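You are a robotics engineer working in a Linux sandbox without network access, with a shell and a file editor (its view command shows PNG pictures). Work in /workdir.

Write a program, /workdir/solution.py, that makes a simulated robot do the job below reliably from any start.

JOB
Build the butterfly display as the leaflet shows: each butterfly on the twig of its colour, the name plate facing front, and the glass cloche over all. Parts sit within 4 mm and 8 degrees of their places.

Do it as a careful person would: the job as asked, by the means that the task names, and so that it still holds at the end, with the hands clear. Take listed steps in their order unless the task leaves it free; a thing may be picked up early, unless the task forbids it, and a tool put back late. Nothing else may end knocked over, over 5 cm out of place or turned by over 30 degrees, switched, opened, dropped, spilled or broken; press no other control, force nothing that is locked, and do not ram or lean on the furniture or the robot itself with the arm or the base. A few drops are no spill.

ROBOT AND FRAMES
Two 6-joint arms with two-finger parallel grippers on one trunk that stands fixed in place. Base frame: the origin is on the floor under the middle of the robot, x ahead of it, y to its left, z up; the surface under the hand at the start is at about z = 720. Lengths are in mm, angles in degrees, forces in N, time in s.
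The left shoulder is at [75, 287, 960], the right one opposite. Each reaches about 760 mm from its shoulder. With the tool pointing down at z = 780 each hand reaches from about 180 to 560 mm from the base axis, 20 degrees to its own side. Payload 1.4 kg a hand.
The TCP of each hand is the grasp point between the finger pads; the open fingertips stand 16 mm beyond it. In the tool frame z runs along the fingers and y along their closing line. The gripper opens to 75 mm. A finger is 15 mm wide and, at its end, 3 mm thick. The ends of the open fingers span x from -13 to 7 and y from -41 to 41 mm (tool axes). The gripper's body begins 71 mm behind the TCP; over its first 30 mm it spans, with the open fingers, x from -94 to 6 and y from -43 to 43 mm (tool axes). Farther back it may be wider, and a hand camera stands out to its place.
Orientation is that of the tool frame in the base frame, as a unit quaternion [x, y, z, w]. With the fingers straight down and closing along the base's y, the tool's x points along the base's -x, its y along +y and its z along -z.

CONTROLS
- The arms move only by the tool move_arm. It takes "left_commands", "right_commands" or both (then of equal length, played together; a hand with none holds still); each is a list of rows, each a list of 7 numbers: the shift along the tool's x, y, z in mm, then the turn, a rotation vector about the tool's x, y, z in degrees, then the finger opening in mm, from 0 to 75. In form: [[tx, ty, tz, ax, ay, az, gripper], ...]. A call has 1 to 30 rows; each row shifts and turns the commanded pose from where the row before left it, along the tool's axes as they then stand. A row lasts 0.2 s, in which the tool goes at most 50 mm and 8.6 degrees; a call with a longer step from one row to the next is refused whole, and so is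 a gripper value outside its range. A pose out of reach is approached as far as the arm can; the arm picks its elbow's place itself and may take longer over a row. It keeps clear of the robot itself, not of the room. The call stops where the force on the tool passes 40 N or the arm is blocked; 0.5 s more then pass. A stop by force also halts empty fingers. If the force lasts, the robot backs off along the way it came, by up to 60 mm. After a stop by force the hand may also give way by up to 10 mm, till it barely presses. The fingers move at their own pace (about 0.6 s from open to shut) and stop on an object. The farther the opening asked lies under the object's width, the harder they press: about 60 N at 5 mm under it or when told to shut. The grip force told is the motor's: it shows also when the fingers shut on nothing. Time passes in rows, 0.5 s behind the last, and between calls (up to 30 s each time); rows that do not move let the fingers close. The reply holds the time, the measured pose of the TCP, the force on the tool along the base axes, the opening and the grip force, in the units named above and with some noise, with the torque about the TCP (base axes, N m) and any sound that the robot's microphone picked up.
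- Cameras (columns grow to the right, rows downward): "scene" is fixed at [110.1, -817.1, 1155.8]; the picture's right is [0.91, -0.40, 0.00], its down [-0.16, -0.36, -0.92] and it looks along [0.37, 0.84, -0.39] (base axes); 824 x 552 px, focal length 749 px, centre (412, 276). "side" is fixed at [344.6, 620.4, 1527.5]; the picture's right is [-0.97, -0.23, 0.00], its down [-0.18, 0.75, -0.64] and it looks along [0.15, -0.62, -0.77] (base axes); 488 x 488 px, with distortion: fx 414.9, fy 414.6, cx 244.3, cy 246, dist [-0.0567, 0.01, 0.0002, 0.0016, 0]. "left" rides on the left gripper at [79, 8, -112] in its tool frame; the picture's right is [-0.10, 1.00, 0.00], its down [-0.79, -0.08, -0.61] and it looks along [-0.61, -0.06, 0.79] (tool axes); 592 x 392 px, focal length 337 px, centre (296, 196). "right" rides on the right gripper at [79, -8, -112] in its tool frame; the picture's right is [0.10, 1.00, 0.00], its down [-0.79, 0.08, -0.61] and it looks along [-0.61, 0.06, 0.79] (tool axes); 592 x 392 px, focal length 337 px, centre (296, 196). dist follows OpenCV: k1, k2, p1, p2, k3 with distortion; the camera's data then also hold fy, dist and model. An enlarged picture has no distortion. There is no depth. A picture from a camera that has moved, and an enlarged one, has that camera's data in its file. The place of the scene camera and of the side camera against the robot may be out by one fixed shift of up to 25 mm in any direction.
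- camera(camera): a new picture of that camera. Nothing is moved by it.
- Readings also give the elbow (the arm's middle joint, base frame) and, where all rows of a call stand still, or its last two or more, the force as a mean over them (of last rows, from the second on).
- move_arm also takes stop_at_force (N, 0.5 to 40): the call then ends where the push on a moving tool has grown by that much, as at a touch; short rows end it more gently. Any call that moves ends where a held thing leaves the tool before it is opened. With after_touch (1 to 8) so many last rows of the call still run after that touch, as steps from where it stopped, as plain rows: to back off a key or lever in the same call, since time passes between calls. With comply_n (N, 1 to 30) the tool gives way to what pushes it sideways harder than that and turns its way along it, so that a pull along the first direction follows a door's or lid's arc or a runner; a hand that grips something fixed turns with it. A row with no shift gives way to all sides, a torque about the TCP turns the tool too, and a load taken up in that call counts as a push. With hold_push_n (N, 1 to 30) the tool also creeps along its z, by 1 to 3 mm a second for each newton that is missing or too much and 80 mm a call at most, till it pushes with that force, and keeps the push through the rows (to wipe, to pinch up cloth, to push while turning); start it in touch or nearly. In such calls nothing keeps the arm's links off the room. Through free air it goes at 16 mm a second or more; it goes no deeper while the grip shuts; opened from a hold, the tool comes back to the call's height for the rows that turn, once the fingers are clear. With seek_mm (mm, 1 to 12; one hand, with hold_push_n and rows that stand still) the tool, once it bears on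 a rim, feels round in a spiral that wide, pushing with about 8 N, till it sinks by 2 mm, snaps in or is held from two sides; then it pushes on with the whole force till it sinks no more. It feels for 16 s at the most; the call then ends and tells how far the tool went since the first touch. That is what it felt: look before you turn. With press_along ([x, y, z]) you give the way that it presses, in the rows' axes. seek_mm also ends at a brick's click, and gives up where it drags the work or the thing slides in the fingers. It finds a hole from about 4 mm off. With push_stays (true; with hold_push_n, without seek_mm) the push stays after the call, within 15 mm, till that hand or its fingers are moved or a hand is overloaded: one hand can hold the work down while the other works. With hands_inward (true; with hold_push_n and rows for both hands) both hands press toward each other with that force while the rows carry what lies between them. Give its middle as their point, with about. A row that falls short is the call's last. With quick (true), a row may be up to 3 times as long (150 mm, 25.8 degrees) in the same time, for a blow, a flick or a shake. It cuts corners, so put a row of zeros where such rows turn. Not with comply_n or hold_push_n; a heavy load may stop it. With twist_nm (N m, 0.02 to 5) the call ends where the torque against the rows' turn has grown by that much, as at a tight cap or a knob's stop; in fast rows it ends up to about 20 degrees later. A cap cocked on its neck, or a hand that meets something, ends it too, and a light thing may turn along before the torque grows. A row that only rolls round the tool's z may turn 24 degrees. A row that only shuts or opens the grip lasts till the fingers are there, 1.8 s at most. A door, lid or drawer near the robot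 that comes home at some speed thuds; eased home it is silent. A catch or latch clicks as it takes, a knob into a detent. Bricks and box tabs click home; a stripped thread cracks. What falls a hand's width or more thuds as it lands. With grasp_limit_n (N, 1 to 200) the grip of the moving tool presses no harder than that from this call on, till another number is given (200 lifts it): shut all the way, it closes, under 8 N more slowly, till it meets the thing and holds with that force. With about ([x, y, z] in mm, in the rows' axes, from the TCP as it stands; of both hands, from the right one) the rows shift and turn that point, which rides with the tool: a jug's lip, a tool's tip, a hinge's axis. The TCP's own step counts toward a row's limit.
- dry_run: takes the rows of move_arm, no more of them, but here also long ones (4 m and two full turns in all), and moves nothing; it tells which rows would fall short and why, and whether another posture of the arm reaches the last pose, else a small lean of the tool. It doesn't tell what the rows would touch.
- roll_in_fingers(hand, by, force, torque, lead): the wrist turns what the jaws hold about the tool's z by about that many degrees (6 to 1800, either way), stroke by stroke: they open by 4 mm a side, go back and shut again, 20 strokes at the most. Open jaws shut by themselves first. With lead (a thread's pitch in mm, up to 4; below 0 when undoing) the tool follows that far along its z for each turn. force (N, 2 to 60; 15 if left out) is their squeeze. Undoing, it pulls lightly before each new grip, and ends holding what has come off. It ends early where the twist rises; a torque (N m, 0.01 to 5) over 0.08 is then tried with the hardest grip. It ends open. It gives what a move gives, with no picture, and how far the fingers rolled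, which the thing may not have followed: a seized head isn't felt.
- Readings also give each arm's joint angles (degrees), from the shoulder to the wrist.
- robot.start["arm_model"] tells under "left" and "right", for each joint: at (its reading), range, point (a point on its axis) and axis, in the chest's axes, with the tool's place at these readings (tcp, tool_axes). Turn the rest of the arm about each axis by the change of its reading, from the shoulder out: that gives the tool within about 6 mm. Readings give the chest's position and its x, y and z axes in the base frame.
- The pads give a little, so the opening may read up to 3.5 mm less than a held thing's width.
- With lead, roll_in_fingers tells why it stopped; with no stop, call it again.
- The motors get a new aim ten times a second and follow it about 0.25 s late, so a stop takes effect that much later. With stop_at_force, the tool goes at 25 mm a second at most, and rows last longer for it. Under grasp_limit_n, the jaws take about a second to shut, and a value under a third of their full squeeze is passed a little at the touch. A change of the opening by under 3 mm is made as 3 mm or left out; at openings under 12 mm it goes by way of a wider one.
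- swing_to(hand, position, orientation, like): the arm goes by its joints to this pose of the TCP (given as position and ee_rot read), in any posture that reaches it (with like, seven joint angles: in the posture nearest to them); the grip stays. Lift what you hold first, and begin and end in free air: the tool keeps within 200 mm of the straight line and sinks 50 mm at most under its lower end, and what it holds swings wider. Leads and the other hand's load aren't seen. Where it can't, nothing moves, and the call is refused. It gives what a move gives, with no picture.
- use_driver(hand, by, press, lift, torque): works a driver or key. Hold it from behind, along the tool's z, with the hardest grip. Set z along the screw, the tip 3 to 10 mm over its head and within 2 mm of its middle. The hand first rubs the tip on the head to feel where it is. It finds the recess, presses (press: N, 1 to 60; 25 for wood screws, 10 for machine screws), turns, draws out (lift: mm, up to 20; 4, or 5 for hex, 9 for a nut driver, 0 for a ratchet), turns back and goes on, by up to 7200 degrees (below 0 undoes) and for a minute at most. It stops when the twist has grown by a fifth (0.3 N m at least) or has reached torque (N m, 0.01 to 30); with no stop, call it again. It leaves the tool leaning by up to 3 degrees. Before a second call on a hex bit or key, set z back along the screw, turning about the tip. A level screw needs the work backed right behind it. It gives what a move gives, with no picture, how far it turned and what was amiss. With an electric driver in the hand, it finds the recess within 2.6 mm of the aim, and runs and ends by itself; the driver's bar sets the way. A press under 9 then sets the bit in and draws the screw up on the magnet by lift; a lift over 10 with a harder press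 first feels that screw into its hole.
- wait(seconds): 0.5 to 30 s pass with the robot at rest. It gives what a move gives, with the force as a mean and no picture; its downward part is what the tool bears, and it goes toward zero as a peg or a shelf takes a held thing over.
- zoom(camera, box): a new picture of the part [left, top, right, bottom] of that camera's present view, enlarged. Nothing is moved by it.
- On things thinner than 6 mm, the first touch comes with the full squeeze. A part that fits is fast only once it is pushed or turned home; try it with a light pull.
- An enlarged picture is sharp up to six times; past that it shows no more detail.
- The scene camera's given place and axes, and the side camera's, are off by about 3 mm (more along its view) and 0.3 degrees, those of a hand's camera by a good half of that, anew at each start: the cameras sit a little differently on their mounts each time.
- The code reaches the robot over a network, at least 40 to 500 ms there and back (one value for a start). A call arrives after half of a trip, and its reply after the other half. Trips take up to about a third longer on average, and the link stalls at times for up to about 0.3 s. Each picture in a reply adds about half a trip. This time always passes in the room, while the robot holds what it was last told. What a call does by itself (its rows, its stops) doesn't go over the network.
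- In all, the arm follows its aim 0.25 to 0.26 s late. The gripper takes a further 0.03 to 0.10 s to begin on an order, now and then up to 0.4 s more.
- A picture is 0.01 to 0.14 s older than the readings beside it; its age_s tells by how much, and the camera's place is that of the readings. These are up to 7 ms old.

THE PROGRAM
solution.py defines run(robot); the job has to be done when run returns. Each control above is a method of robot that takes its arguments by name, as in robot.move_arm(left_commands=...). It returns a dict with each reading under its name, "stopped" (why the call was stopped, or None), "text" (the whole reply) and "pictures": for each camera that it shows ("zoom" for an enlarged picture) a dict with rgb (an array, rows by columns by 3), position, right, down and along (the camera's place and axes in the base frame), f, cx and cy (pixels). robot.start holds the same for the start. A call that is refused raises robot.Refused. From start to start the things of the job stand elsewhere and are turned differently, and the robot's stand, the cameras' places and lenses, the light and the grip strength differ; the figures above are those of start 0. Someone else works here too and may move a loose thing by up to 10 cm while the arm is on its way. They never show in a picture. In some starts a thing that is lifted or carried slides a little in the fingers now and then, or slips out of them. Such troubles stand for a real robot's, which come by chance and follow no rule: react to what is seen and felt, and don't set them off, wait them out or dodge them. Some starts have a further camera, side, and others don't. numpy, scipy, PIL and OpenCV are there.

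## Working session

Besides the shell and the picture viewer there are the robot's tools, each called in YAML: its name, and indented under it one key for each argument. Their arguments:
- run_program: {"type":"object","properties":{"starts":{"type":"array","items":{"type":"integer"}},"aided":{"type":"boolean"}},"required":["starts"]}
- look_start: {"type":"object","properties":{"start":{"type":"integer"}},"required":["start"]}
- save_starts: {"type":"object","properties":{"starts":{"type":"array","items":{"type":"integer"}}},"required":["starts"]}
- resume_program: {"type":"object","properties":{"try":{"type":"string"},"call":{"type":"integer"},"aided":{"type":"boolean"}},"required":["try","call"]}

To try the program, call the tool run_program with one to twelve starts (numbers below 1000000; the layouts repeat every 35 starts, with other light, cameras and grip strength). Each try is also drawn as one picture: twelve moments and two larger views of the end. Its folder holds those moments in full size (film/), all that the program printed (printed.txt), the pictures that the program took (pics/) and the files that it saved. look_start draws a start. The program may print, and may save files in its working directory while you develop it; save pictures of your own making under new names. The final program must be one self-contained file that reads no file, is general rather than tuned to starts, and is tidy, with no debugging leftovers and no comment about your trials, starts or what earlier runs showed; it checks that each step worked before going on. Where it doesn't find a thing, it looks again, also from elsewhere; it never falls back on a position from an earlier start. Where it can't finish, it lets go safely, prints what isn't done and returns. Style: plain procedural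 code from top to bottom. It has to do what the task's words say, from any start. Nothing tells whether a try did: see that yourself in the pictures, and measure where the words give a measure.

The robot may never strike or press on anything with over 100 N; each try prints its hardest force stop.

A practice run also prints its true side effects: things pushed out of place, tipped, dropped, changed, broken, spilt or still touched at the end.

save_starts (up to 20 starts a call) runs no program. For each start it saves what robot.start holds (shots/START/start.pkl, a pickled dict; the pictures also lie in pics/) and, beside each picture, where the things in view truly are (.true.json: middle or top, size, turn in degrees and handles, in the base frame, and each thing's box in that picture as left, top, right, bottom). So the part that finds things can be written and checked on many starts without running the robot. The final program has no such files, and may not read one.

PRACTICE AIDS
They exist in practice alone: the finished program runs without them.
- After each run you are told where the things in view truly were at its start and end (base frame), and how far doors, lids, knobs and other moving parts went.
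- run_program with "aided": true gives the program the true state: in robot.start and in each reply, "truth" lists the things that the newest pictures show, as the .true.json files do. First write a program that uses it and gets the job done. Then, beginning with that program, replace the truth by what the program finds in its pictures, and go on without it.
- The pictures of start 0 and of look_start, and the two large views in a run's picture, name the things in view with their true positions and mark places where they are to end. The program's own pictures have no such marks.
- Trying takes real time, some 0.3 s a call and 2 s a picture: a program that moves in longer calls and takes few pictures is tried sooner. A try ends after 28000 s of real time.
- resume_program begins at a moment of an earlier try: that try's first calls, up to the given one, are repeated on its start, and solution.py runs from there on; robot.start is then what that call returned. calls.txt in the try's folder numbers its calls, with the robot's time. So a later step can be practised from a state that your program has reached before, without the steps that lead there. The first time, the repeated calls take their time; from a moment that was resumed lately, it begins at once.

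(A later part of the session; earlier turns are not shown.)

```bash
cd /workdir && cat src/a_geometry.py src/b_shapes.py
```

```text
"""Builds the butterfly display: ornaments and name plate, lower branch, four
butterflies, upper branch, five butterflies, glass cloche.

Lengths are in mm and angles in degrees. Poses are 4x4 matrices in the table
frame: its origin is the middle of the moss as first seen, x points away from
the name plate's slot and z up.
"""
import itertools

import cv2
import numpy as np
from scipy.spatial import ConvexHull, cKDTree
from scipy.spatial.transform import Rotation

HANDS = ("left", "right")
OTHER = {"left": "right", "right": "left"}
UP = np.array([0.0, 0.0, 1.0])
MOSS_HEIGHT, TRAY, TABLE = 765.0, -36.0, -45.0


class Trouble(Exception):
    """A step did not work; the text says how."""


# ---------------------------------------------------------------- geometry

def turn(vector):
    return Rotation.from_rotvec(np.radians(vector)).as_matrix()


def turn_of(matrix):
    return np.degrees(Rotation.from_matrix(matrix[..., :3, :3]).as_rotvec())


def frame(rotation=np.eye(3), position=(0, 0, 0)):
    rotation, position = np.asarray(rotation), np.asarray(position)
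    shape = np.broadcast_shapes(rotation.shape[:-2], position.shape[:-1])
    pose = np.zeros(shape + (4, 4))
    pose[..., :3, :3], pose[..., :3, 3], pose[..., 3, 3] = rotation, position, 1
    return pose


def shift(*position):
    return frame(position=position if len(position) == 3 else position[0])


def spin(axis, angle):
    """Pose turned about coordinate axis 0, 1 or 2; angle may be an array."""
    angle = np.radians(angle)
    pose = np.tile(np.eye(4), np.shape(angle) + (1, 1))
    a, b = (axis + 1) % 3, (axis + 2) % 3
    pose[..., a, a] = pose[..., b, b] = np.cos(angle)
    pose[..., b, a] = np.sin(angle)
    pose[..., a, b] = -np.sin(angle)
    return pose


def twist(vector):
    return frame(turn(vector[3:6]), vector[:3])


def inv(pose):
    return np.linalg.inv(pose)


def apply(pose, points):
    return np.asarray(points, float) @ pose[:3, :3].T + pose[:3, 3]


def norm(vectors):
    return np.sqrt(np.einsum("...i,...i", vectors, vectors))


def unit(vectors):
    return vectors / np.maximum(norm(vectors), 1e-9)[..., None]


def tilt_of(pose):
    return np.degrees(np.arccos(np.clip(pose[..., 2, 2], -1, 1)))


def heading(vector):
    return np.degrees(np.arctan2(vector[1], vector[0]))


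def wrap(angle):
    return (angle + 180) % 360 - 180


def swing(start, end):
    """The least rotation that takes one direction to another."""
    axis = np.cross(start, end) + [1e-9, 0, 0]
    angle = np.degrees(np.arctan2(norm(axis), np.sum(start * end, axis=-1)))
    return turn(unit(axis) * angle[..., None])


def between(start, end, share):
    rotation = start[:3, :3] @ turn(turn_of(inv(start) @ end) * share)
    return frame(rotation, start[:3, 3] + share * (end[:3, 3] - start[:3, 3]))


def pointing(yaw, pitch=0.0, roll=0.0):
    """Tool axes with the fingers down, then pitched toward the heading yaw."""
    return spin(2, yaw) @ spin(1, -np.asarray(pitch)) @ spin(0, roll) @ spin(1, 180)


def least_squares(residuals, start, rounds, soft):
    """Gauss-Newton fit that discounts residuals beyond soft after two rounds."""
    values = np.array(start, float)
    for index in range(rounds):
        now = residuals(values)
        slopes = np.array([(residuals(values + step) - now) * 1e3
                           for step in np.eye(len(values)) * 1e-3])
        weights = 1 / (1 + (now / soft) ** 2 * (index > 1))
        values -= np.linalg.solve(slopes * weights @ slopes.T, slopes @ (weights * now))
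    return values


# -------------------------------------------------------------- kinematics

SHOULDER = {"left": (60, 300, 960.1), "right": (60, -300, 960.1)}
WRIST_TO_TOOL = shift(166.3, 0, -44) @ spin(1, 90)
JOINT_LOW = np.array([-110, -88, 2, -88, -88, -118])
JOINT_HIGH = np.array([110, 118, 175, 88, 88, 118])
LINK_MASSES = ((1, 1.5, (0, 0, 132)), (2, 1.0, (122, 0, 30)), (3, 0.45, (74, 0, 40)),
               (4, 0.4, (35, 0, 0)), (6, 0.6, (-40, 0, -90)))
JOINT_FLEX = np.array([0, 0.04, 0.02, 0.36, 0.7, 0])
JOINT_PLAY = np.array([0, 0.1, 0, 0.08, 0.08, 0.04])
FIRST_JOINT_PLAY = 0.1


def links(hand, joints):
    """Frames of the six links and of the tool, in the robot's frame."""
    q = np.moveaxis(np.asarray(joints, float), -1, 0)
    steps = [shift(SHOULDER[hand]) @ spin(2, q[0]), shift(20, 0, 0) @ spin(1, q[1]),
             shift(0, 0, 264) @ spin(1, q[2] - 90), shift(245, 0, 60) @ spin(1, q[3]),
             shift(74, 0, 0) @ spin(2, q[4]), spin(0, q[5]), WRIST_TO_TOOL]
    return list(itertools.accumulate(steps, np.matmul))


def joints_for(hand, poses):
    """Elbow-up joint angles for tool poses in the robot's frame; NaN beyond reach."""
    wrist = poses @ inv(WRIST_TO_TOOL)
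    x, y, z = np.moveaxis(wrist[..., :3, 3] - SHOULDER[hand], -1, 0)
    first = np.degrees(np.arctan2(y, x))
    local = spin(2, -first) @ wrist
    fifth = np.degrees(np.arcsin(np.clip(local[..., 1, 0], -1, 1)))
    sixth = np.degrees(np.arctan2(-local[..., 1, 2], local[..., 1, 1]))
    dip = np.arctan2(-local[..., 2, 0], local[..., 0, 0])
    dip = np.where(dip < -np.pi / 2, dip + 2 * np.pi, dip)
    out, up = np.hypot(x, y) - 20 - 74 * np.cos(dip), z + 74 * np.sin(dip)
    span, forearm = np.hypot(out, up), np.hypot(245, 60)
    with np.errstate(invalid="ignore"):
        at_shoulder = np.arccos((264 ** 2 + span ** 2 - forearm ** 2) / (2 * 264 * span))
        at_elbow = np.arccos((264 ** 2 + forearm ** 2 - span ** 2) / (2 * 264 * forearm))
    second = np.degrees(np.arctan2(out, up) - at_shoulder)
    third = 180 - np.degrees(at_elbow - np.arctan2(60, 245))
    fourth = np.degrees(dip) - second - third + 90
    return np.stack([first, second, third, fourth, fifth, sixth], axis=-1)


def joint_room(joints):
    """Degrees to the nearest joint limit; the elbow ends where the arm is straight."""
    room = np.minimum(joints - JOINT_LOW, JOINT_HIGH - joints).min(axis=-1)
    return np.nan_to_num(np.minimum(room, (joints[..., 2] - 24) / 2), nan=-99)


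def sag(hand, joints, load):
    """How far the links hang below the motors' angles under their weight and a load (kg)."""
    frames = links(hand, joints)
    torques = np.zeros(np.shape(joints))
    for link, mass, middle in LINK_MASSES + ((6, load, (0, 0, 0)),):
        place = frames[link] @ np.r_[middle, 1]
        for joint, axis in enumerate((2, 1, 1, 1, 2, 0)[:link + 1]):
            arm, way = place - frames[joint][..., 3], frames[joint][..., axis]
            lever = arm[..., 0] * way[..., 1] - arm[..., 1] * way[..., 0]
            torques[..., joint] += lever * mass * 0.00981
    return JOINT_FLEX * torques + JOINT_PLAY * np.tanh(torques / 0.05)


def true_tool(arm, joints):
    """Where the tool truly is in the table frame at these motor angles."""
    bent = joints + arm["offsets"] + sag(arm["hand"], joints, arm["load"])
    bent[..., 0] += arm["play"]
    return arm["mount"] @ links(arm["hand"], bent)[-1]


def rough_joints(arm, poses):
    return joints_for(arm["hand"], inv(arm["mount"]) @ poses) - arm["offsets"]


def motor_joints(arm, pose):
    """The motor angles that bring the tool to this pose of the table frame."""
    joints = rough_joints(arm, pose)
    joints[0] -= arm["play"]
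    return joints - sag(arm["hand"], joints, arm["load"])


# ------------------------------------------------------------------ shapes

def thinned(points, spacing):
    """Indices of about one point for each cube of that size."""
    return np.unique(np.round(points[:, :3] / spacing), axis=0, return_index=True)[1]


def solid(points, colour=None, spacing=2.0, rough=0.0):
    """A convex piece with its planes and with samples of its edges and its skin.

    rough tells by how many mm the real outline may differ from the piece's.
    """
    hull = ConvexHull(points)
    edges, skin = [], []
    for face, corners in enumerate(hull.simplices):
        normal, (a, b, c) = hull.equations[face, :3], hull.points[corners]
        count = int(max(norm(b - a), norm(c - a)) / spacing * 1.5) + 2
        u, v = np.array(np.triu_indices(count + 1)) / count
        spots = a + np.outer(u, b - a) + np.outer(1 - v, c - a)
        skin.append(np.c_[spots, np.tile(normal, (len(spots), 1))])
        for corner, other in enumerate(hull.neighbors[face]):
            beside = hull.equations[other, :3]
            if other > face and normal @ beside < 0.9999:
                start, end = hull.points[np.delete(corners, corner)]
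                count = int(norm(end - start) / spacing) + 1
                edges += [np.r_[start + (end - start) * share, unit(end - start), normal, beside]
                          for share in (np.arange(count) + 0.5) / count]
    skin, corners = np.concatenate(skin), hull.points[hull.vertices]
    middle = (corners.min(axis=0) + corners.max(axis=0)) / 2
    return dict(planes=np.unique(hull.equations.round(4), axis=0), corners=corners,
                middle=np.r_[middle, 1], size=norm(corners - middle).max(), colour=colour, rough=rough,
                edges=np.array(edges), skin=skin[thinned(skin, spacing)])


def ring(radius, height, at=(0, 0), sides=24):
    angles = np.arange(sides) * 2 * np.pi / sides
    return np.c_[at[0] + radius * np.cos(angles), at[1] + radius * np.sin(angles),
                 np.full(sides, height)]


def lathe(profile, colour=None, at=(0, 0), sides=24, spacing=2.0, rough=0.0):
    """A round piece from (radius, height) pairs."""
    return solid(np.concatenate([ring(*step, at, sides) for step in profile]), colour, spacing, rough)


def disc(radius, height, colour, at=(0, 0)):
    return lathe([(radius, height - 0.03), (radius, height + 0.03)], colour, at)


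def box(xs, ys, zs, colour=None, spacing=2.0):
    return solid(list(itertools.product(xs, ys, zs)), colour, spacing)


def prism(outline, heights, colour):
    return solid([(*corner, height) for corner in outline for height in heights], colour)


def depth_in(piece, points):
    """How far points lie inside a piece; below zero they lie outside."""
    return -(points @ piece["planes"][:, :3].T + piece["planes"][:, 3]).max(axis=1)


def shape(pieces):
    """Joins pieces and keeps the samples that no other piece covers."""
    joined = dict(pieces=pieces)
    for kind, cover in (("edges", 0.1), ("skin", 0.01)):
        samples = np.concatenate([piece[kind] for piece in pieces])
        owner = np.repeat(np.arange(len(pieces)), [len(piece[kind]) for piece in pieces])
        bare = np.max([depth_in(piece, samples[:, :3]) for piece in pieces], axis=0) < cover
        joined[kind], joined[kind + "_owner"] = samples[bare], owner[bare]
    joined["colours"] = np.array([piece["colour"] or "" for piece in pieces])
    joined["rough"] = np.array([piece["rough"] if piece["colour"] else np.inf for piece in pieces])
    corners = np.concatenate([piece["corners"] for piece in pieces])
    joined["middle"] = (corners.min(axis=0) + corners.max(axis=0)) / 2
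    joined["radius"] = norm(corners - joined["middle"]).max()
    joined["hull"] = solid(corners[thinned(corners, 3)], spacing=50)
    joined["cloud"] = joined["skin"][thinned(joined["skin"], 2.5 + joined["radius"] / 150), :3]
    return joined


def key_outline(half):
    """The branches' pegs and sockets: a square with two corners cut off."""
    return np.array([(1, 1), (1, -1), (-0.29, -1), (-1, -0.29), (-1, 0.29), (-0.29, 1)]) * half


def polar(radius, angle):
    return radius * np.array([np.cos(np.radians(angle)), np.sin(np.radians(angle))])


LOWER_SLEEVES = {"green": (48, -32, 46.8), "white": (48, 32, 46.8),
                 "orange": (52, -90, 46.8), "blue": (52, 90, 46.8)}
UPPER_SLEEVES = {"purple": (0, 0, 70), "teal": (40, -58, 50.4), "pink": (40, 58, 50.4),
                 "red": (40, -132, 50.4), "yellow": (40, 132, 50.4)}
RINGS = {"fir cone": (-34, -43), "toadstool": (-34, 43), "snail": (-34, 0)}
SLOT_X, TRUNK_X = -59.55, 4.0


def branch_shape(trunk, sleeves):
    pieces = trunk + [prism(key_outline(6.5), (0, 12.5), "wood")]
    for colour, (radius, angle, top) in sleeves.items():
        at = polar(radius, angle)
        pieces += [lathe([(6.1, top - 12), (6.1, top)], colour, at),
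                   disc(2.4, top, "hole", at),
                   lathe([(5.9, top - 15.5), (5.9, top - 12)], None, at, 12)]
        if radius:
            joints = [apply(spin(2, angle) @ shift(out, 0, height) @ spin(1, 70), ring(size, 0, sides=10))
                      for out, height, size in ((8, top - 26, 5.3), (radius / 2 + 3, top - 21.5, 4.5),
                                                (radius, top - 13, 3.4))]
            pieces += [solid(np.r_[joints[0], joints[1]], "twig", 3, 0.8),
                       solid(np.r_[joints[1], joints[2]], "twig", 3, 0.8)]
    return shape(pieces)


def butterfly_shape(colour):
    fore = [(1, 39.4), (1, 41.5), (12.1, 57.2), (15.5, 56.7), (18.7, 55), (21, 52.2), (22.2, 48.5),
            (21.8, 45), (20.3, 41.8), (17.8, 39.3)]
    hind = [(1, 41), (2.6, 28.5), (6.5, 27.4), (10.3, 28.3), (13.3, 30.5), (15.2, 33.7), (15.4, 37),
            (14.3, 41)]
    patch = [(2, 36), (4, 30.5), (9, 31), (16.5, 43), (17, 49), (11, 52.5), (2, 41.5)]
    pieces = [lathe([(6, 12), (6, 21.5), (2.7, 25.5)], "brown"),
              lathe([(1.3, 0), (2, 3), (2, 12.5)], "pin", sides=12, spacing=1),
              lathe([(0.9, 25), (1.7, 43), (1.1, 48.3)], "black", sides=8, rough=0.2)]
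    for side in (-1, 1):
        for corners, half, shade, rough in ((fore, 0.35, "wing", 0.4), (hind, 0.2, "wing", 0.4),
                                            (patch, 0.4, colour, np.inf)):
            corners = [(x, side * y, z) for y, z in corners for x in (-half, half)]
            pieces.append(solid(corners, shade, rough=rough))
    return shape(pieces)


def ornament_shape(*pieces):
    return shape([*pieces, lathe([(1.6, 0), (3, 3.5), (3, 8.5)], "wood", sides=16, spacing=1)])


def base_shape():
    pieces = [lathe([(73.1, 0), (76, -12)], "moss", sides=90, spacing=6),
              lathe([(100, TRAY), (100, -20), (93, -4)], "mahogany", sides=36, spacing=4, rough=np.inf),
              box((SLOT_X - 3, SLOT_X + 3), (-28.5, 28.5), (-0.03, 0.03), "hole"),
              box((TRUNK_X - 6.9, TRUNK_X + 6.9), (-6.9, 6.9), (-0.03, 0.03), "hole")]
    for at, colour in zip(RINGS.values(), ("brown", "red", "yellow")):
        pieces += [disc(6.16, 0.15, colour, at), disc(3.27, 0.18, "hole", at)]
    return shape(pieces)


def tray_shape():
    """The tray's rim, with the racks and stands that are fixed on it."""
    racks = [((x - 11, x + 11), (y - 95, y + 95), -20) for x, y in RACKS]
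    stands = [((x - 20, x + 20), (y - 20, y + 20), -20) for x, y in STANDS.values()]
    rest = [((-152, -128), (-37, 37), -23), ((-111, -89), (265, 415), -22)]
    rims = [((x, x + 6), (-436, 442), -30) for x in (-168, 130)]
    rims += [((-168, 136), (y, y + 6), -30) for y in (-436, 436)]
    return shape([box(xs, ys, (TRAY - 1, top), "wood", 3) for xs, ys, top in racks + stands + rest + rims])


RACKS = ((55, -215), (-20, -260), (-95, -305))
STANDS = {"lower branch": (-85, 190), "upper branch": (75, 180)}
SHAPES = {
    "base": base_shape(),
    "tray": tray_shape(),
    "fir cone": ornament_shape(lathe([(5, 8), (9.3, 14), (10.3, 21), (9.5, 28), (6.3, 37), (1.5, 44)],
                                     "brown", rough=0.7)),
    "toadstool": ornament_shape(lathe([(12.5, 30), (12.3, 33), (9.8, 37), (5, 40), (1, 41)], "red"),
                                lathe([(6.8, 8), (5.4, 30.5)], "stem")),
    "snail": ornament_shape(lathe([(5.5, 13.5), (8.4, 16), (9.2, 19), (8.2, 22), (1.2, 31)], "shell",
                                  rough=1.2),
                            lathe([(6, 8), (6, 12.5)], "olive")),
    "name plate": shape([box((-2.5, 2.5), (-28, 28), (0, 29), "black"),
                         box((-2.53, -2.47), (-25, 25), (10, 27), "gold")]),
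    "lower branch": branch_shape([lathe([(14.3, 12), (13.8, 38), (12.8, 64)], "bark", spacing=3, rough=0.3),
                                  disc(12.7, 64, "wood"),
                                  prism(key_outline(6.9), (64, 64.06), "hole")], LOWER_SLEEVES),
    "upper branch": branch_shape([lathe([(12.8, 12), (10.8, 33), (8.3, 54.5)], "bark", spacing=3, rough=0.4)],
                                 UPPER_SLEEVES),
    "cloche": shape([lathe([(7, 190), (13, 195), (13, 207), (6, 212.5)]),
                     lathe([(81.75, 0.47), (81.75, 0.53)], "rim", sides=90, spacing=4),
                     lathe([(83, 1), (83, 128), (77, 149), (59, 167), (32, 179), (5, 183)], None,
                           sides=36, spacing=5)]),
    **{colour + " butterfly": butterfly_shape(colour) for colour in (*LOWER_SLEEVES, *UPPER_SLEEVES)},
}


def finger_pieces(side):
    """One finger with its slide, shut, in the tool's frame."""
    cuts = [(16, -6, 3), (0, -22, 8), (-30, -50, 21), (-57, -96, 28), (-85, -96, 28)]
    return [solid([(x, side * y, z) for z, back, thick in cuts[first:last]
                   for x in (back, 6.5) for y in (0, thick)], spacing=8)
            for first, last in ((0, 2), (1, 3), (2, 4), (3, 5))]


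FINGERS = {side: finger_pieces(side) for side in (-1, 1)}
PALM = [box((-96, 7), (-45, 45), (-100, -68), spacing=12),
        lathe([(30, -85), (30, -195)], at=(-43, 0), sides=10, spacing=12),
        box((62, 104), (-28, 28), (-143, -96), spacing=12),
        box((-20, 70), (-14, 14), (-133, -107), spacing=12)]
ARM_PIECES = {2: box((-35, 280), (-38, 38), (-20, 95), spacing=16),
              3: box((-35, 110), (-38, 38), (-35, 75), spacing=16)}


def hand_pieces(opening):
    """The gripper's pieces, each with its place in the tool's frame."""
    fingers = [(piece, shift(0, side * opening / 2, 0)) for side in FINGERS for piece in FINGERS[side]]
    return fingers + [(piece, np.eye(4)) for piece in PALM]


def arm_pieces(arm, joints, opening):
    """The pieces of a whole arm, each with its place in the table frame."""
    frames = links(arm["hand"], joints + arm["offsets"])
    tool = true_tool(arm, joints)
    return ([(piece, tool @ place) for piece, place in hand_pieces(opening)]
            + [(piece, arm["mount"] @ frames[link]) for link, piece in ARM_PIECES.items()])


def placed_pieces(name, pose):
    """The pieces of a thing that hide what is behind them."""
    return [(piece, pose) for piece in SHAPES[name]["pieces"] if name != "cloche"]
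```

```bash
cd /workdir && cat src/c_vision.py src/d_motion.py
```

```text
# ------------------------------------------------------------------ vision

# hue, half width of hue, least and most saturation, least and most brightness
COLOURS = {
    "moss": (76, 18, 0.40, 0.85, 0.15, 0.9), "green": (115, 22, 0.45, 1, 0.15, 1),
    "teal": (175, 20, 0.40, 1, 0.12, 1), "blue": (227, 16, 0.50, 1, 0.15, 1),
    "purple": (273, 18, 0.38, 1, 0.12, 1), "pink": (340, 14, 0.25, 0.62, 0.3, 1),
    "red": (4, 10, 0.64, 1, 0.15, 1), "orange": (25, 7, 0.74, 1, 0.33, 1),
    "yellow": (47, 8, 0.62, 1, 0.25, 1), "gold": (40, 6, 0.6, 0.9, 0.2, 0.85),
    "olive": (42, 10, 0.45, 0.8, 0.12, 0.6), "brown": (24, 5, 0.53, 0.88, 0.08, 0.48),
    "bark": (27, 7, 0.33, 0.62, 0.1, 0.55), "twig": (27, 7, 0.33, 0.62, 0.1, 0.55),
    "wood": (31, 6, 0.38, 0.7, 0.25, 1), "white": (30, 180, 0, 0.17, 0.35, 1),
    "stem": (35, 25, 0.08, 0.42, 0.2, 1), "pin": (30, 180, 0, 0.4, 0.1, 1),
    "shell": (43, 6, 0.62, 0.9, 0.25, 1), "mahogany": (16, 8, 0.4, 0.85, 0.08, 0.6),
    "wing": (30, 180, 0, 0.45, 0, 0.5),
    "black": (30, 180, 0, 1, 0, 0.2),
}
MOSS_RGB = np.array([0.37, 0.42, 0.215])


def picture_from(shot, pose, balance, blockers):
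    rgb = cv2.GaussianBlur(shot["rgb"].astype(np.float32), (0, 0), 0.8) * np.float32(balance / 255)
    return dict(rgb=rgb, log=np.log(rgb + 0.04), pose=pose, f=shot["f"], blockers=blockers,
                centre=np.array([shot["cx"], shot["cy"]]) - 0.5, maps={})


def project(picture, points):
    local = (points - picture["pose"][:3, 3]) @ picture["pose"][:3, :3]
    return local[..., :2] / np.maximum(local[..., 2:], 1) * picture["f"] + picture["centre"]


def rays(picture, pixels):
    flat = (np.asarray(pixels) - picture["centre"]) / picture["f"]
    return unit(np.c_[flat, np.ones(len(flat))] @ picture["pose"][:3, :3].T)


def inside(picture, pixels, border=2):
    size = np.array(picture["rgb"].shape[1::-1])
    return ((pixels > border) & (pixels < size - 1 - border)).all(axis=-1)


def sample(image, pixels):
    """The image's values at an array of rows by columns of pixel positions."""
    return cv2.remap(image, pixels.astype(np.float32), None, cv2.INTER_LINEAR,
                     borderMode=cv2.BORDER_REPLICATE)


def likeness(picture, colour, blur=0):
    """For each pixel, from 0 to 1, how well it matches a colour."""
    maps = picture["maps"]
    if (colour, blur) not in maps:
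        if blur:
            maps[colour, blur] = cv2.blur(likeness(picture, colour), (2 * blur + 1, 2 * blur + 1))
        elif colour == "rim":
            green, size = picture["log"][..., 1] - picture["log"][..., 0], int(picture["f"] / 100) * 2 + 5
            ridge = cv2.morphologyEx(cv2.GaussianBlur(green, (0, 0), 0.8), cv2.MORPH_TOPHAT,
                                     cv2.getStructuringElement(cv2.MORPH_ELLIPSE, (size, size)))
            maps[colour, blur] = np.tanh(np.maximum(ridge - 0.025, 0) / 0.08)
        else:
            hue, saturation, value = cv2.split(cv2.cvtColor(picture["rgb"], cv2.COLOR_RGB2HSV))
            middle, width, pale, deep, dark, bright = COLOURS[colour]
            misses = [(np.abs(wrap(hue - middle)) - width) / (0.5 * width), (pale - saturation) / 0.08,
                      (saturation - deep) / 0.08, (dark - value) / 0.07, (np.minimum(value, 1) - bright) / 0.12]
            maps[colour, blur] = np.clip(1 - np.max(misses, axis=0), 0, 1)
    return maps[colour, blur]


def hidden(eye, points, blockers):
    """Which points cannot be seen from the eye because of (piece, pose) blockers."""
    blocked = np.zeros(len(points), bool)
    balls = np.array([pose @ piece["middle"] for piece, pose in blockers]).reshape(-1, 4)[:, :3] - eye
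    sizes = np.array([piece["size"] for piece, _ in blockers])
    along = unit(points - eye) @ balls.T
    crossed = (norm(balls) ** 2 - along ** 2 < sizes ** 2) & (along - sizes < norm(points - eye)[:, None])
    for index in np.flatnonzero(crossed.any(axis=0)):
        (piece, pose), near = blockers[index], np.flatnonzero(crossed[:, index] & ~blocked)
        normals = piece["planes"][:, :3] @ pose[:3, :3].T
        offsets = piece["planes"][:, 3] + 0.25 - normals @ pose[:3, 3]
        start, end = points[near] @ normals.T + offsets, normals @ eye + offsets
        share = start / (start - end + 1e-9)
        enters = np.where(start > 0, np.where(end > 0, 2, share), 0).max(axis=1)
        leaves = np.where((start <= 0) & (end > 0), share, 1).min(axis=1)
        blocked[near] = enters < leaves
    return blocked


def outline(picture, name, pose, blockers):
    """The visible silhouette samples of a shape's pieces: place, tangent, outward, piece."""
    model, eye = SHAPES[name], picture["pose"][:3, 3]
    edges, owners = model["edges"], model["edges_owner"]
    view = apply(inv(pose), eye) - edges[:, :3]
    first, second = np.sum(edges[:, 6:9] * view, axis=1), np.sum(edges[:, 9:] * view, axis=1)
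    keep = np.flatnonzero((first * second < 0) & np.isfinite(model["rough"][owners]))
    keep = keep[inside(picture, project(picture, apply(pose, edges[keep, :3])))]
    keep = keep[~hidden(eye, apply(pose, edges[keep, :3]),
                        placed_pieces(name, pose) + blockers + picture["blockers"])]
    outward = edges[keep, 6:9] * np.abs(second[keep, None]) + edges[keep, 9:] * np.abs(first[keep, None])
    return edges[keep, :3], edges[keep, 3:6], unit(outward), owners[keep]


def find_edges(picture, points, tangents, outward, colours, reach):
    """Searches across each silhouette sample, reach mm each way, for the edge in the picture.

    Gives the normals of the planes through the eye and those edges, and their strengths.
    """
    eye, pixels = picture["pose"][:3, 3], project(picture, points)
    across = np.cross(tangents, points - eye)
    across = unit(across * np.sign(np.sum(across * outward, axis=1))[:, None])
    normals = unit(project(picture, points + 0.05 * across) - pixels)
    spans = np.clip(reach * picture["f"] / norm(points - eye), 2, 40)[:, None]
    steps = np.arange(-int(spans.max()) - 4, int(spans.max()) + 5)
    line = pixels[:, None] + steps[:, None] * normals[:, None]
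    profile = sample(picture["log"], line)
    change = profile[:, 4:-2] - profile[:, 2:-4]
    grey = change.mean(axis=2)
    contrast = np.hypot(grey, 1.5 * norm(change - grey[..., None]))
    strength = np.zeros_like(contrast)
    for colour in set(colours):
        rows = colours == colour
        if colour == "hole":
            contrast[rows] = np.maximum(grey[rows], 0)
            match = 1.0
        elif colour == "rim":
            contrast[rows] = sample(likeness(picture, colour, 1), line[rows])[:, 3:-3] / 3
            match = 1.0
        else:
            like = sample(likeness(picture, colour), line[rows])
            match = (0.2 + 0.8 * np.maximum(like[:, :-6], like[:, 1:-5])) * (1 - 0.6 * like[:, 6:])
        strength[rows] = match * contrast[rows] / (contrast[rows] + 0.15)
    before, at, after = contrast[:, :-2], contrast[:, 1:-1], contrast[:, 2:]
    strength = strength[:, 1:-1] * ((at >= before) & (at > after))
    strength *= np.abs(steps[4:-4]) <= spans
    best = np.arange(len(points)), (strength * (1 - 0.4 * (steps[4:-4] / spans) ** 2)).argmax(axis=1)
    fine = (before - after)[best] / np.minimum(2 * (before - 2 * at + after)[best], -1e-6)
    found = pixels + (steps[4:-4][best[1]] + np.clip(fine, -0.5, 0.5))[:, None] * normals
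    planes = unit(np.cross(rays(picture, found), tangents))
    return planes, strength[best] * inside(picture, found)


def moved(pose, step, centre):
    """The pose shifted and turned about a centre; step holds mm and degrees, table axes."""
    rotation = turn(step[..., 3:])
    return frame(rotation, centre - (rotation @ centre[..., None])[..., 0] + step[..., :3]) @ pose


def fit_edges(pictures, bodies, blockers=(), reaches=(2.5, 1.5, 0.8, 0.6), slack=(0.7, 0.12)):
    """Fits the bodies' poses, and the cameras' within their slack, to the edges seen.

    A body holds name, pose and doubt (mm, degrees). It gets the new pose, and as
    support the share of its outline that was found. Gives the cameras' poses and
    the information matrix.
    """
    pictures = [dict(picture) for picture in pictures]
    movers = bodies + pictures
    doubts = [body["doubt"] for body in bodies] + [slack] * len(pictures)
    prior = np.concatenate([np.repeat(doubt, 6 // len(doubt)) for doubt in doubts]) ** -2.0
    total, outlines = np.zeros(len(prior)), {}
    for index, reach in enumerate(reaches):
        found = {}
        for (i, body), (k, picture) in itertools.product(enumerate(bodies), enumerate(pictures)):
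            if index % 2 == 0:
                others = [piece for other in bodies if other is not body
                          for piece in placed_pieces(other["name"], other["pose"])]
                outlines[i, k] = outline(picture, body["name"], body["pose"], others + list(blockers))
            points, tangents, outward, owners = outlines[i, k]
            if len(points) > 3:
                model, axes = SHAPES[body["name"]], body["pose"][:3, :3].T
                planes, strength = find_edges(picture, apply(body["pose"], points), tangents @ axes,
                                              outward @ axes, model["colours"][owners],
                                              reach + model["rough"][owners])
                found[i, len(bodies) + k] = (points, planes @ picture["pose"][:3, :3], strength,
                                             model["rough"][owners])
        for _ in range(3):
            centres = [apply(body["pose"], SHAPES[body["name"]]["middle"]) for body in bodies]
            centres += [picture["pose"][:3, 3] for picture in pictures]
            matrix, vector, counts = np.diag(prior), prior * total, np.zeros((len(bodies), 2))
            for (i, k), (points, planes, strength, rough) in found.items():
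                points, planes = apply(movers[i]["pose"], points), planes @ movers[k]["pose"][:3, :3].T
                misses = np.sum(planes * (points - centres[k]), axis=1)
                grain = 0.2 + rough + 0.5 * norm(centres[i] - centres[k]) / movers[k]["f"]
                weights = strength / (1 + (misses / np.maximum(0.3 * reach, 0.6 * grain)) ** 2) / grain ** 2
                slopes = np.zeros((len(points), len(prior)))
                for mover, sign in ((i, 1), (k, -1)):
                    slopes[:, 6 * mover:6 * mover + 6] = sign * np.c_[
                        planes, np.radians(np.cross(points - centres[mover], planes))]
                matrix, vector = matrix + slopes.T * weights @ slopes, vector + slopes.T @ (weights * misses)
                counts[i] += np.sum((strength > 0.15) & (np.abs(misses) < 1.5 * grain)), len(points)
            step = -np.linalg.solve(matrix, vector)
            total += step
            for mover, part, centre in zip(movers, step.reshape(-1, 6), centres):
                mover["pose"] = moved(mover["pose"], part, centre)
    for body, (good, count) in zip(bodies, counts):
        body["support"] = good / (count + 10)
    return [picture["pose"] for picture in pictures], matrix


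def telling_spots(model):
    """Skin samples, about as many of each piece with a telling colour: place, normal, weight."""
    chosen = []
    for index, piece in enumerate(model["pieces"]):
        if piece["colour"] not in UNTELLING:
            own = np.flatnonzero(model["skin_owner"] == index)
            chosen += list(RANDOM.permutation(own)[:100 if index == 0 else 25 if piece["colour"] in FAINT else 50])
    return np.c_[model["skin"][chosen], np.ones(len(chosen))], model["colours"][model["skin_owner"][chosen]]


RANDOM = np.random.default_rng(0)
UNTELLING = (None, "hole", "pin", "twig", "wing")
FAINT = ("stem", "wood", "olive", "black")
SPOTS = {name: telling_spots(model) for name, model in SHAPES.items()}
SPOTS["cloche"] = np.c_[ring(81.75, 0.5, sides=150), np.tile((0, 0, 1, 1), (150, 1))], np.full(150, "rim")


def spots_in_sight(picture, name, pose, blockers):
    """The spots that are in sight, and some beside the outline that count against a colour."""
    (spots, colours), eye = SPOTS[name], picture["pose"][:3, 3]
    seen = ~hidden(eye, apply(pose, spots[:, :3]), placed_pieces(name, pose) + blockers + picture["blockers"])
    points, tangents, outward, owners = outline(picture, name, pose, blockers)
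    shades, view = SHAPES[name]["colours"][owners], unit(apply(inv(pose), eye) - points)
    beside = points + 2 * unit(outward - view * np.sum(outward * view, axis=1)[:, None])
    halo = RANDOM.permutation(np.flatnonzero(~np.isin(shades, [*UNTELLING[1:], "rim"])))[:seen.sum() // 3]
    return (np.r_[spots[seen], np.c_[beside, view, -np.ones(len(view))][halo]],
            np.r_[colours[seen], shades[halo]])


def colour_tallies(pictures, spot_sets, poses, blur):
    """For each colour and pose, how many spots agree with the pictures and how many are seen."""
    tallies, axes = {}, np.swapaxes(poses[:, :3, :3], 1, 2)
    for picture, (spots, colours) in zip(pictures, spot_sets):
        points = spots[:, :3] @ axes + poses[:, None, :3, 3]
        view, pixels = picture["pose"][:3, 3] - points, project(picture, points)
        facing = np.clip(3 * np.einsum("...i,...i", unit(view), spots[:, 3:6] @ axes), 0, 1)
        weights = spots[:, 6] * facing * inside(picture, pixels)
        size = int(blur * picture["f"] / norm(picture["pose"][:3, 3] - poses[0, :3, 3]))
        for colour in set(colours):
            rows = colours == colour
            agreed = sample(likeness(picture, colour, size), pixels[:, rows]) * weights[:, rows]
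            tallies[colour] = tallies.get(colour, 0) + np.array([agreed, np.maximum(weights[:, rows], 0)]).sum(axis=2)
    return tallies


def colour_scores(pictures, spot_sets, poses, blur):
    """For each pose, up to 1, how well the colours in the pictures agree with the spots."""
    agreed, seen = sum(colour_tallies(pictures, spot_sets, poses, blur).values(), np.zeros((2, len(poses))))
    return agreed / (seen + 8)


def search(pictures, name, seeds, doubt, blockers=None, rounds=7, count=400):
    """Improves poses by trial: copies the best ones with ever smaller random changes.

    doubt gives the first changes in mm and degrees. With blockers the seeds lie
    close together, and only what is in sight at the first counts. Gives pose and score.
    """
    spot_sets = [SPOTS[name] if blockers is None else spots_in_sight(picture, name, seeds[0], blockers)
                 for picture in pictures]
    poses, spread = np.asarray(seeds), np.repeat(doubt, 6 // len(doubt))
    middle = np.r_[SHAPES[name]["middle"], 1]
    for index in range(rounds + 1):
        scores = colour_scores(pictures, spot_sets, poses, 2.0 if index < 4 else 0.7)
        if blockers is not None:
            strays = np.c_[((poses - seeds[0]) @ middle)[:, :3], turn_of(poses @ inv(seeds[0]))]
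            scores -= 0.006 * norm(strays / spread) ** 2
        best = poses[np.argsort(-scores)[:count // 16]]
        parents = best[RANDOM.integers(len(best), size=count)]
        steps = RANDOM.normal(size=(count, 6)) * spread * 0.7 ** index
        poses = np.concatenate([best, moved(parents, steps, (parents @ middle)[:, :3])])
    return best[0], scores.max()


# ------------------------------------------------------------------ motion

REST = np.array([0.0, -8.0, 78.0, 70.0, 0.0, 0.0])
OPEN, ARMS_APART = 75.0, 30.0


def reading_of(reply, hand):
    return frame(Rotation.from_quat(reply[hand + "_ee_rot"]).as_matrix(), reply[hand + "_position"])


def camera_of(shot):
    return frame(np.array([shot["right"], shot["down"], shot["along"]]).T, shot["position"])


def new_arm(start, hand):
    reading, shot = reading_of(start, hand), start["pictures"][hand]
    lens = inv(reading) @ camera_of(shot)
    return dict(hand=hand, command=reading, joints=joints_for(hand, reading), play=0.0,
                offsets=np.zeros(6), mount=shift(0, 0, -MOSS_HEIGHT), lens=lens, camera=lens,
                f=shot["f"], centre=np.array([shot["cx"], shot["cy"]]), balance=np.ones(3),
                size=np.array(shot["rgb"].shape[1::-1]), opening=OPEN, width=start[hand + "_width"],
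                holds=None, held=None, gripped=0.0, load=0.0)


def other_arm(cell, arm):
    return cell["arms"][OTHER[arm["hand"]]]


def tool_of(arm):
    return true_tool(arm, arm["joints"])


def held_pose(arm):
    return tool_of(arm) @ arm["held"]


def send(cell, arm, poses, speed=1.0, **options):
    """Commands a run of poses in the robot's frame; tells whether the call was stopped."""
    rows = []
    for pose in poses:
        step = inv(arm["command"]) @ pose
        count = int(max(norm(step[:3, 3]) / 48, norm(turn_of(step)) / 8.3) / speed) + 1
        for index in range(count):
            row = inv(between(np.eye(4), step, index / count)) @ between(np.eye(4), step, (index + 1) / count)
            rows.append([*map(float, row[:3, 3]), *map(float, turn_of(row)), float(arm["opening"])])
        arm["command"] = pose
    for first in range(0, len(rows), 30):
        reply = cell["robot"].move_arm(**{arm["hand"] + "_commands": rows[first:first + 30]}, **options)
        for hand, each in cell["arms"].items():
            joints = joints_for(hand, reading_of(reply, hand))
            play = np.clip(each["play"] + each["joints"][0] - joints[0], -FIRST_JOINT_PLAY, FIRST_JOINT_PLAY)
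            each.update(joints=joints, play=play, width=reply[hand + "_width"])
        if reply["stopped"]:
            break
    reading = reading_of(reply, arm["hand"])
    lag = inv(reading) @ arm["command"]
    if reply["stopped"] or norm(lag[:3, 3]) > 25 or norm(turn_of(lag)) > 5:
        arm["command"] = reading
    return bool(reply["stopped"])


def set_fingers(cell, arm, opening, **options):
    arm["opening"] = opening
    send(cell, arm, [arm["command"]] * 2, **options)


def nudge(cell, arm, pose, share=1.0, speed=0.5, **options):
    """Moves straight by a share of the way from where the tool is to a pose."""
    joints = joints_for(arm["hand"], arm["command"]) + share * (motor_joints(arm, pose) - arm["joints"])
    if not joint_room(joints) > -3:
        raise Trouble("a pose is out of the %s arm's reach" % arm["hand"])
    return send(cell, arm, [links(arm["hand"], joints)[-1]], speed, **options)


def settle(cell, arm, pose, within=0.8, tries=5):
    """Nudges the tool until the readings put it at a pose."""
    for index in range(tries):
        error = inv(tool_of(arm)) @ pose
        if norm(error[:3, 3]) < within and norm(turn_of(error)) < within + 0.5:
            break
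        nudge(cell, arm, pose, 1.0 if index == 0 else 0.8)


def sheet(corner, across, up, spacing=14):
    """Points over a parallelogram."""
    u, v = (np.linspace(0, 1, int(norm(np.array(side)) / spacing) + 2) for side in (across, up))
    return (np.array(corner) + u[:, None, None] * np.array(across) + v[:, None] * np.array(up)).reshape(-1, 3)


BEAM = np.r_[sheet((160, -485, 825), (0, 970, 0), (0, 0, 70)), sheet((100, -485, 895), (0, 970, 0), (60, 0, 0))]
LEAFLET = sheet((172, -200, TABLE), (0, 800, 0), (120, 0, 280), 20)


def obstacles(cell, arm, without=(), other_at=None):
    """Points on all that this arm must not touch, highest first; each with a margin.

    The other arm counts as standing at the joint angles other_at, if they are given.
    """
    groups = [(apply(arm["mount"], BEAM), 12), (LEAFLET, 8)]
    for name, pose in cell["poses"].items():
        if name not in without:
            groups.append((apply(pose, SHAPES[name]["cloud"]), 4 if name == "cloche" else 0))
    if "cloche" not in cell["poses"] and not any(each["holds"] == "cloche" for each in cell["arms"].values()):
        groups.append((sheet((-60, 180, 178), (230, 0, 0), (0, 340, 0)), 4))
    if other_at is not None:
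        groups += [(apply(pose, piece["skin"][:, :3]), ARMS_APART)
                   for piece, pose in carried_pieces(other_arm(cell, arm), other_at)]
    cloud = np.concatenate([np.c_[points, np.full(len(points), margin)] for points, margin in groups])
    return cloud[np.argsort(-cloud[:, 2])].T.copy()


def carried_pieces(arm, joints):
    pieces = arm_pieces(arm, joints, max(arm["width"], arm["opening"]))
    if arm["holds"]:
        pieces.append((SHAPES[arm["holds"]]["hull"], true_tool(arm, joints) @ arm["held"]))
    return pieces


def floor_under(points):
    on_tray = (np.abs(points[..., 0] + 16) < 152) & (np.abs(points[..., 1] - 3) < 439)
    return np.where(on_tray, TRAY - 0.5, TABLE)


def clearance(pieces, cloud, enough, floor=True):
    """The least gap between (piece, pose) pairs and a cloud or the floor, up to enough."""
    least = enough
    for piece, pose in pieces:
        corners = apply(pose, piece["corners"])
        low, high = corners.min(axis=0) - enough - ARMS_APART, corners.max(axis=0) + enough + ARMS_APART
        if floor:
            least = min(least, (corners[:, 2] - floor_under(corners)).min())
        near = cloud[:, np.searchsorted(-cloud[2], -high[2]):np.searchsorted(-cloud[2], -low[2])]
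        near = near[:, (near[0] > low[0]) & (near[0] < high[0]) & (near[1] > low[1]) & (near[1] < high[1])]
        if near.size:
            local = (near[:3].T - pose[:3, 3]) @ pose[:3, :3]
            least = min(least, -(depth_in(piece, local) + near[3]).max())
    return least


def leg(arm, start, end, spacing):
    """Joint angles from start to end, so that no part of the hand moves farther between two."""
    count = int(np.abs(end - start) @ (8, 7, 6, 4, 3, 2) / spacing) + 2
    return np.linspace(start, end, count)


def route(arm, goal, cloud):
    """Corners of a way in joint angles that stays clear, lifted as far as it has to be."""
    start = arm["joints"]
    gaps = [clearance(carried_pieces(arm, joints), cloud, 14) - 1 for joints in (start, goal)]

    def is_clear(corners):
        for begin, end in zip(corners, corners[1:]):
            for joints in leg(arm, begin, end, 14):
                ramps = [gap + 0.02 * (np.abs(joints - near) @ (8, 7, 6, 4, 3, 2))
                         for gap, near in zip(gaps, (start, goal))]
                if joint_room(joints) < -2 or clearance(carried_pieces(arm, joints), cloud, 14) < min(13, *ramps):
                    return False
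        return True

    def lifted(joints, lift):
        return np.clip(joints + lift * np.array([0, -1, 0, 0.3, 0, 0]), JOINT_LOW + 1, JOINT_HIGH - 1)

    lifts = sorted(itertools.product((0, 6, 12, 20, 30), repeat=2), key=sum)
    ways = [[lifted(start, first), lifted(goal, last)] for first, last in lifts]
    ways += [[first, REST, last] for first, last in ways]
    ways += [[first, (first + last) / 2 + RANDOM.normal(size=6) * 18, last] for first, last in ways[:25] * 6]
    for way in ways:
        corners = [start] + [joints for joints in way if np.abs(joints - start).max() > 0
                             and np.abs(joints - goal).max() > 0] + [goal]
        if is_clear(corners):
            return corners
    return None


def stand_back(cell, arm):
    """Takes an empty hand to its resting place, if there is a way."""
    if not arm["holds"] and np.abs(arm["joints"] - REST).max() > 5:
        corners = route(arm, REST, obstacles(cell, arm, other_at=other_arm(cell, arm)["joints"]))
        if corners is not None:
            follow(cell, arm, corners)


def try_travel(cell, arm, goal):
    """Takes the arm to these joint angles, if there is a way; the other arm makes room."""
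    other = other_arm(cell, arm)
    cloud = obstacles(cell, arm, other_at=other["joints"])
    crowded = clearance(carried_pieces(arm, goal), cloud[:, cloud[3] == ARMS_APART], 30, False) < 30
    corners = None if crowded and not other["holds"] else route(arm, goal, cloud)
    if corners is None and not other["holds"]:
        stand_back(cell, other)
        corners = route(arm, goal, obstacles(cell, arm, other_at=other["joints"]))
    if corners is not None:
        follow(cell, arm, corners)
    return corners is not None


def travel(cell, arm, goal):
    if not try_travel(cell, arm, goal):
        raise Trouble("there is no clear way for the %s arm" % arm["hand"])


def follow(cell, arm, corners):
    poses, speed = [], 0.5 if arm["load"] else 0.95
    for begin, end in zip(corners, corners[1:]):
        fine = links(arm["hand"], np.linspace(begin, end, 40))[-1]
        steps = inv(fine[:-1]) @ fine[1:]
        rows = np.cumsum(np.r_[0, np.maximum(norm(steps[:, :3, 3]) / 48, norm(turn_of(steps)) / 8.3)]) / speed
        count = int(rows[-1] * 1.03) + 1
        marks = np.r_[0.4, np.arange(1, count + 1) - 0.4, count, count] / count
        shares = np.interp(np.sort(marks) * rows[-1], rows, np.linspace(0, 1, 40))
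        poses += list(links(arm["hand"], begin + shares[:, None] * (end - begin))[-1])
    if send(cell, arm, poses[:-1]):
        raise Trouble("the %s arm was stopped on its way" % arm["hand"])
```

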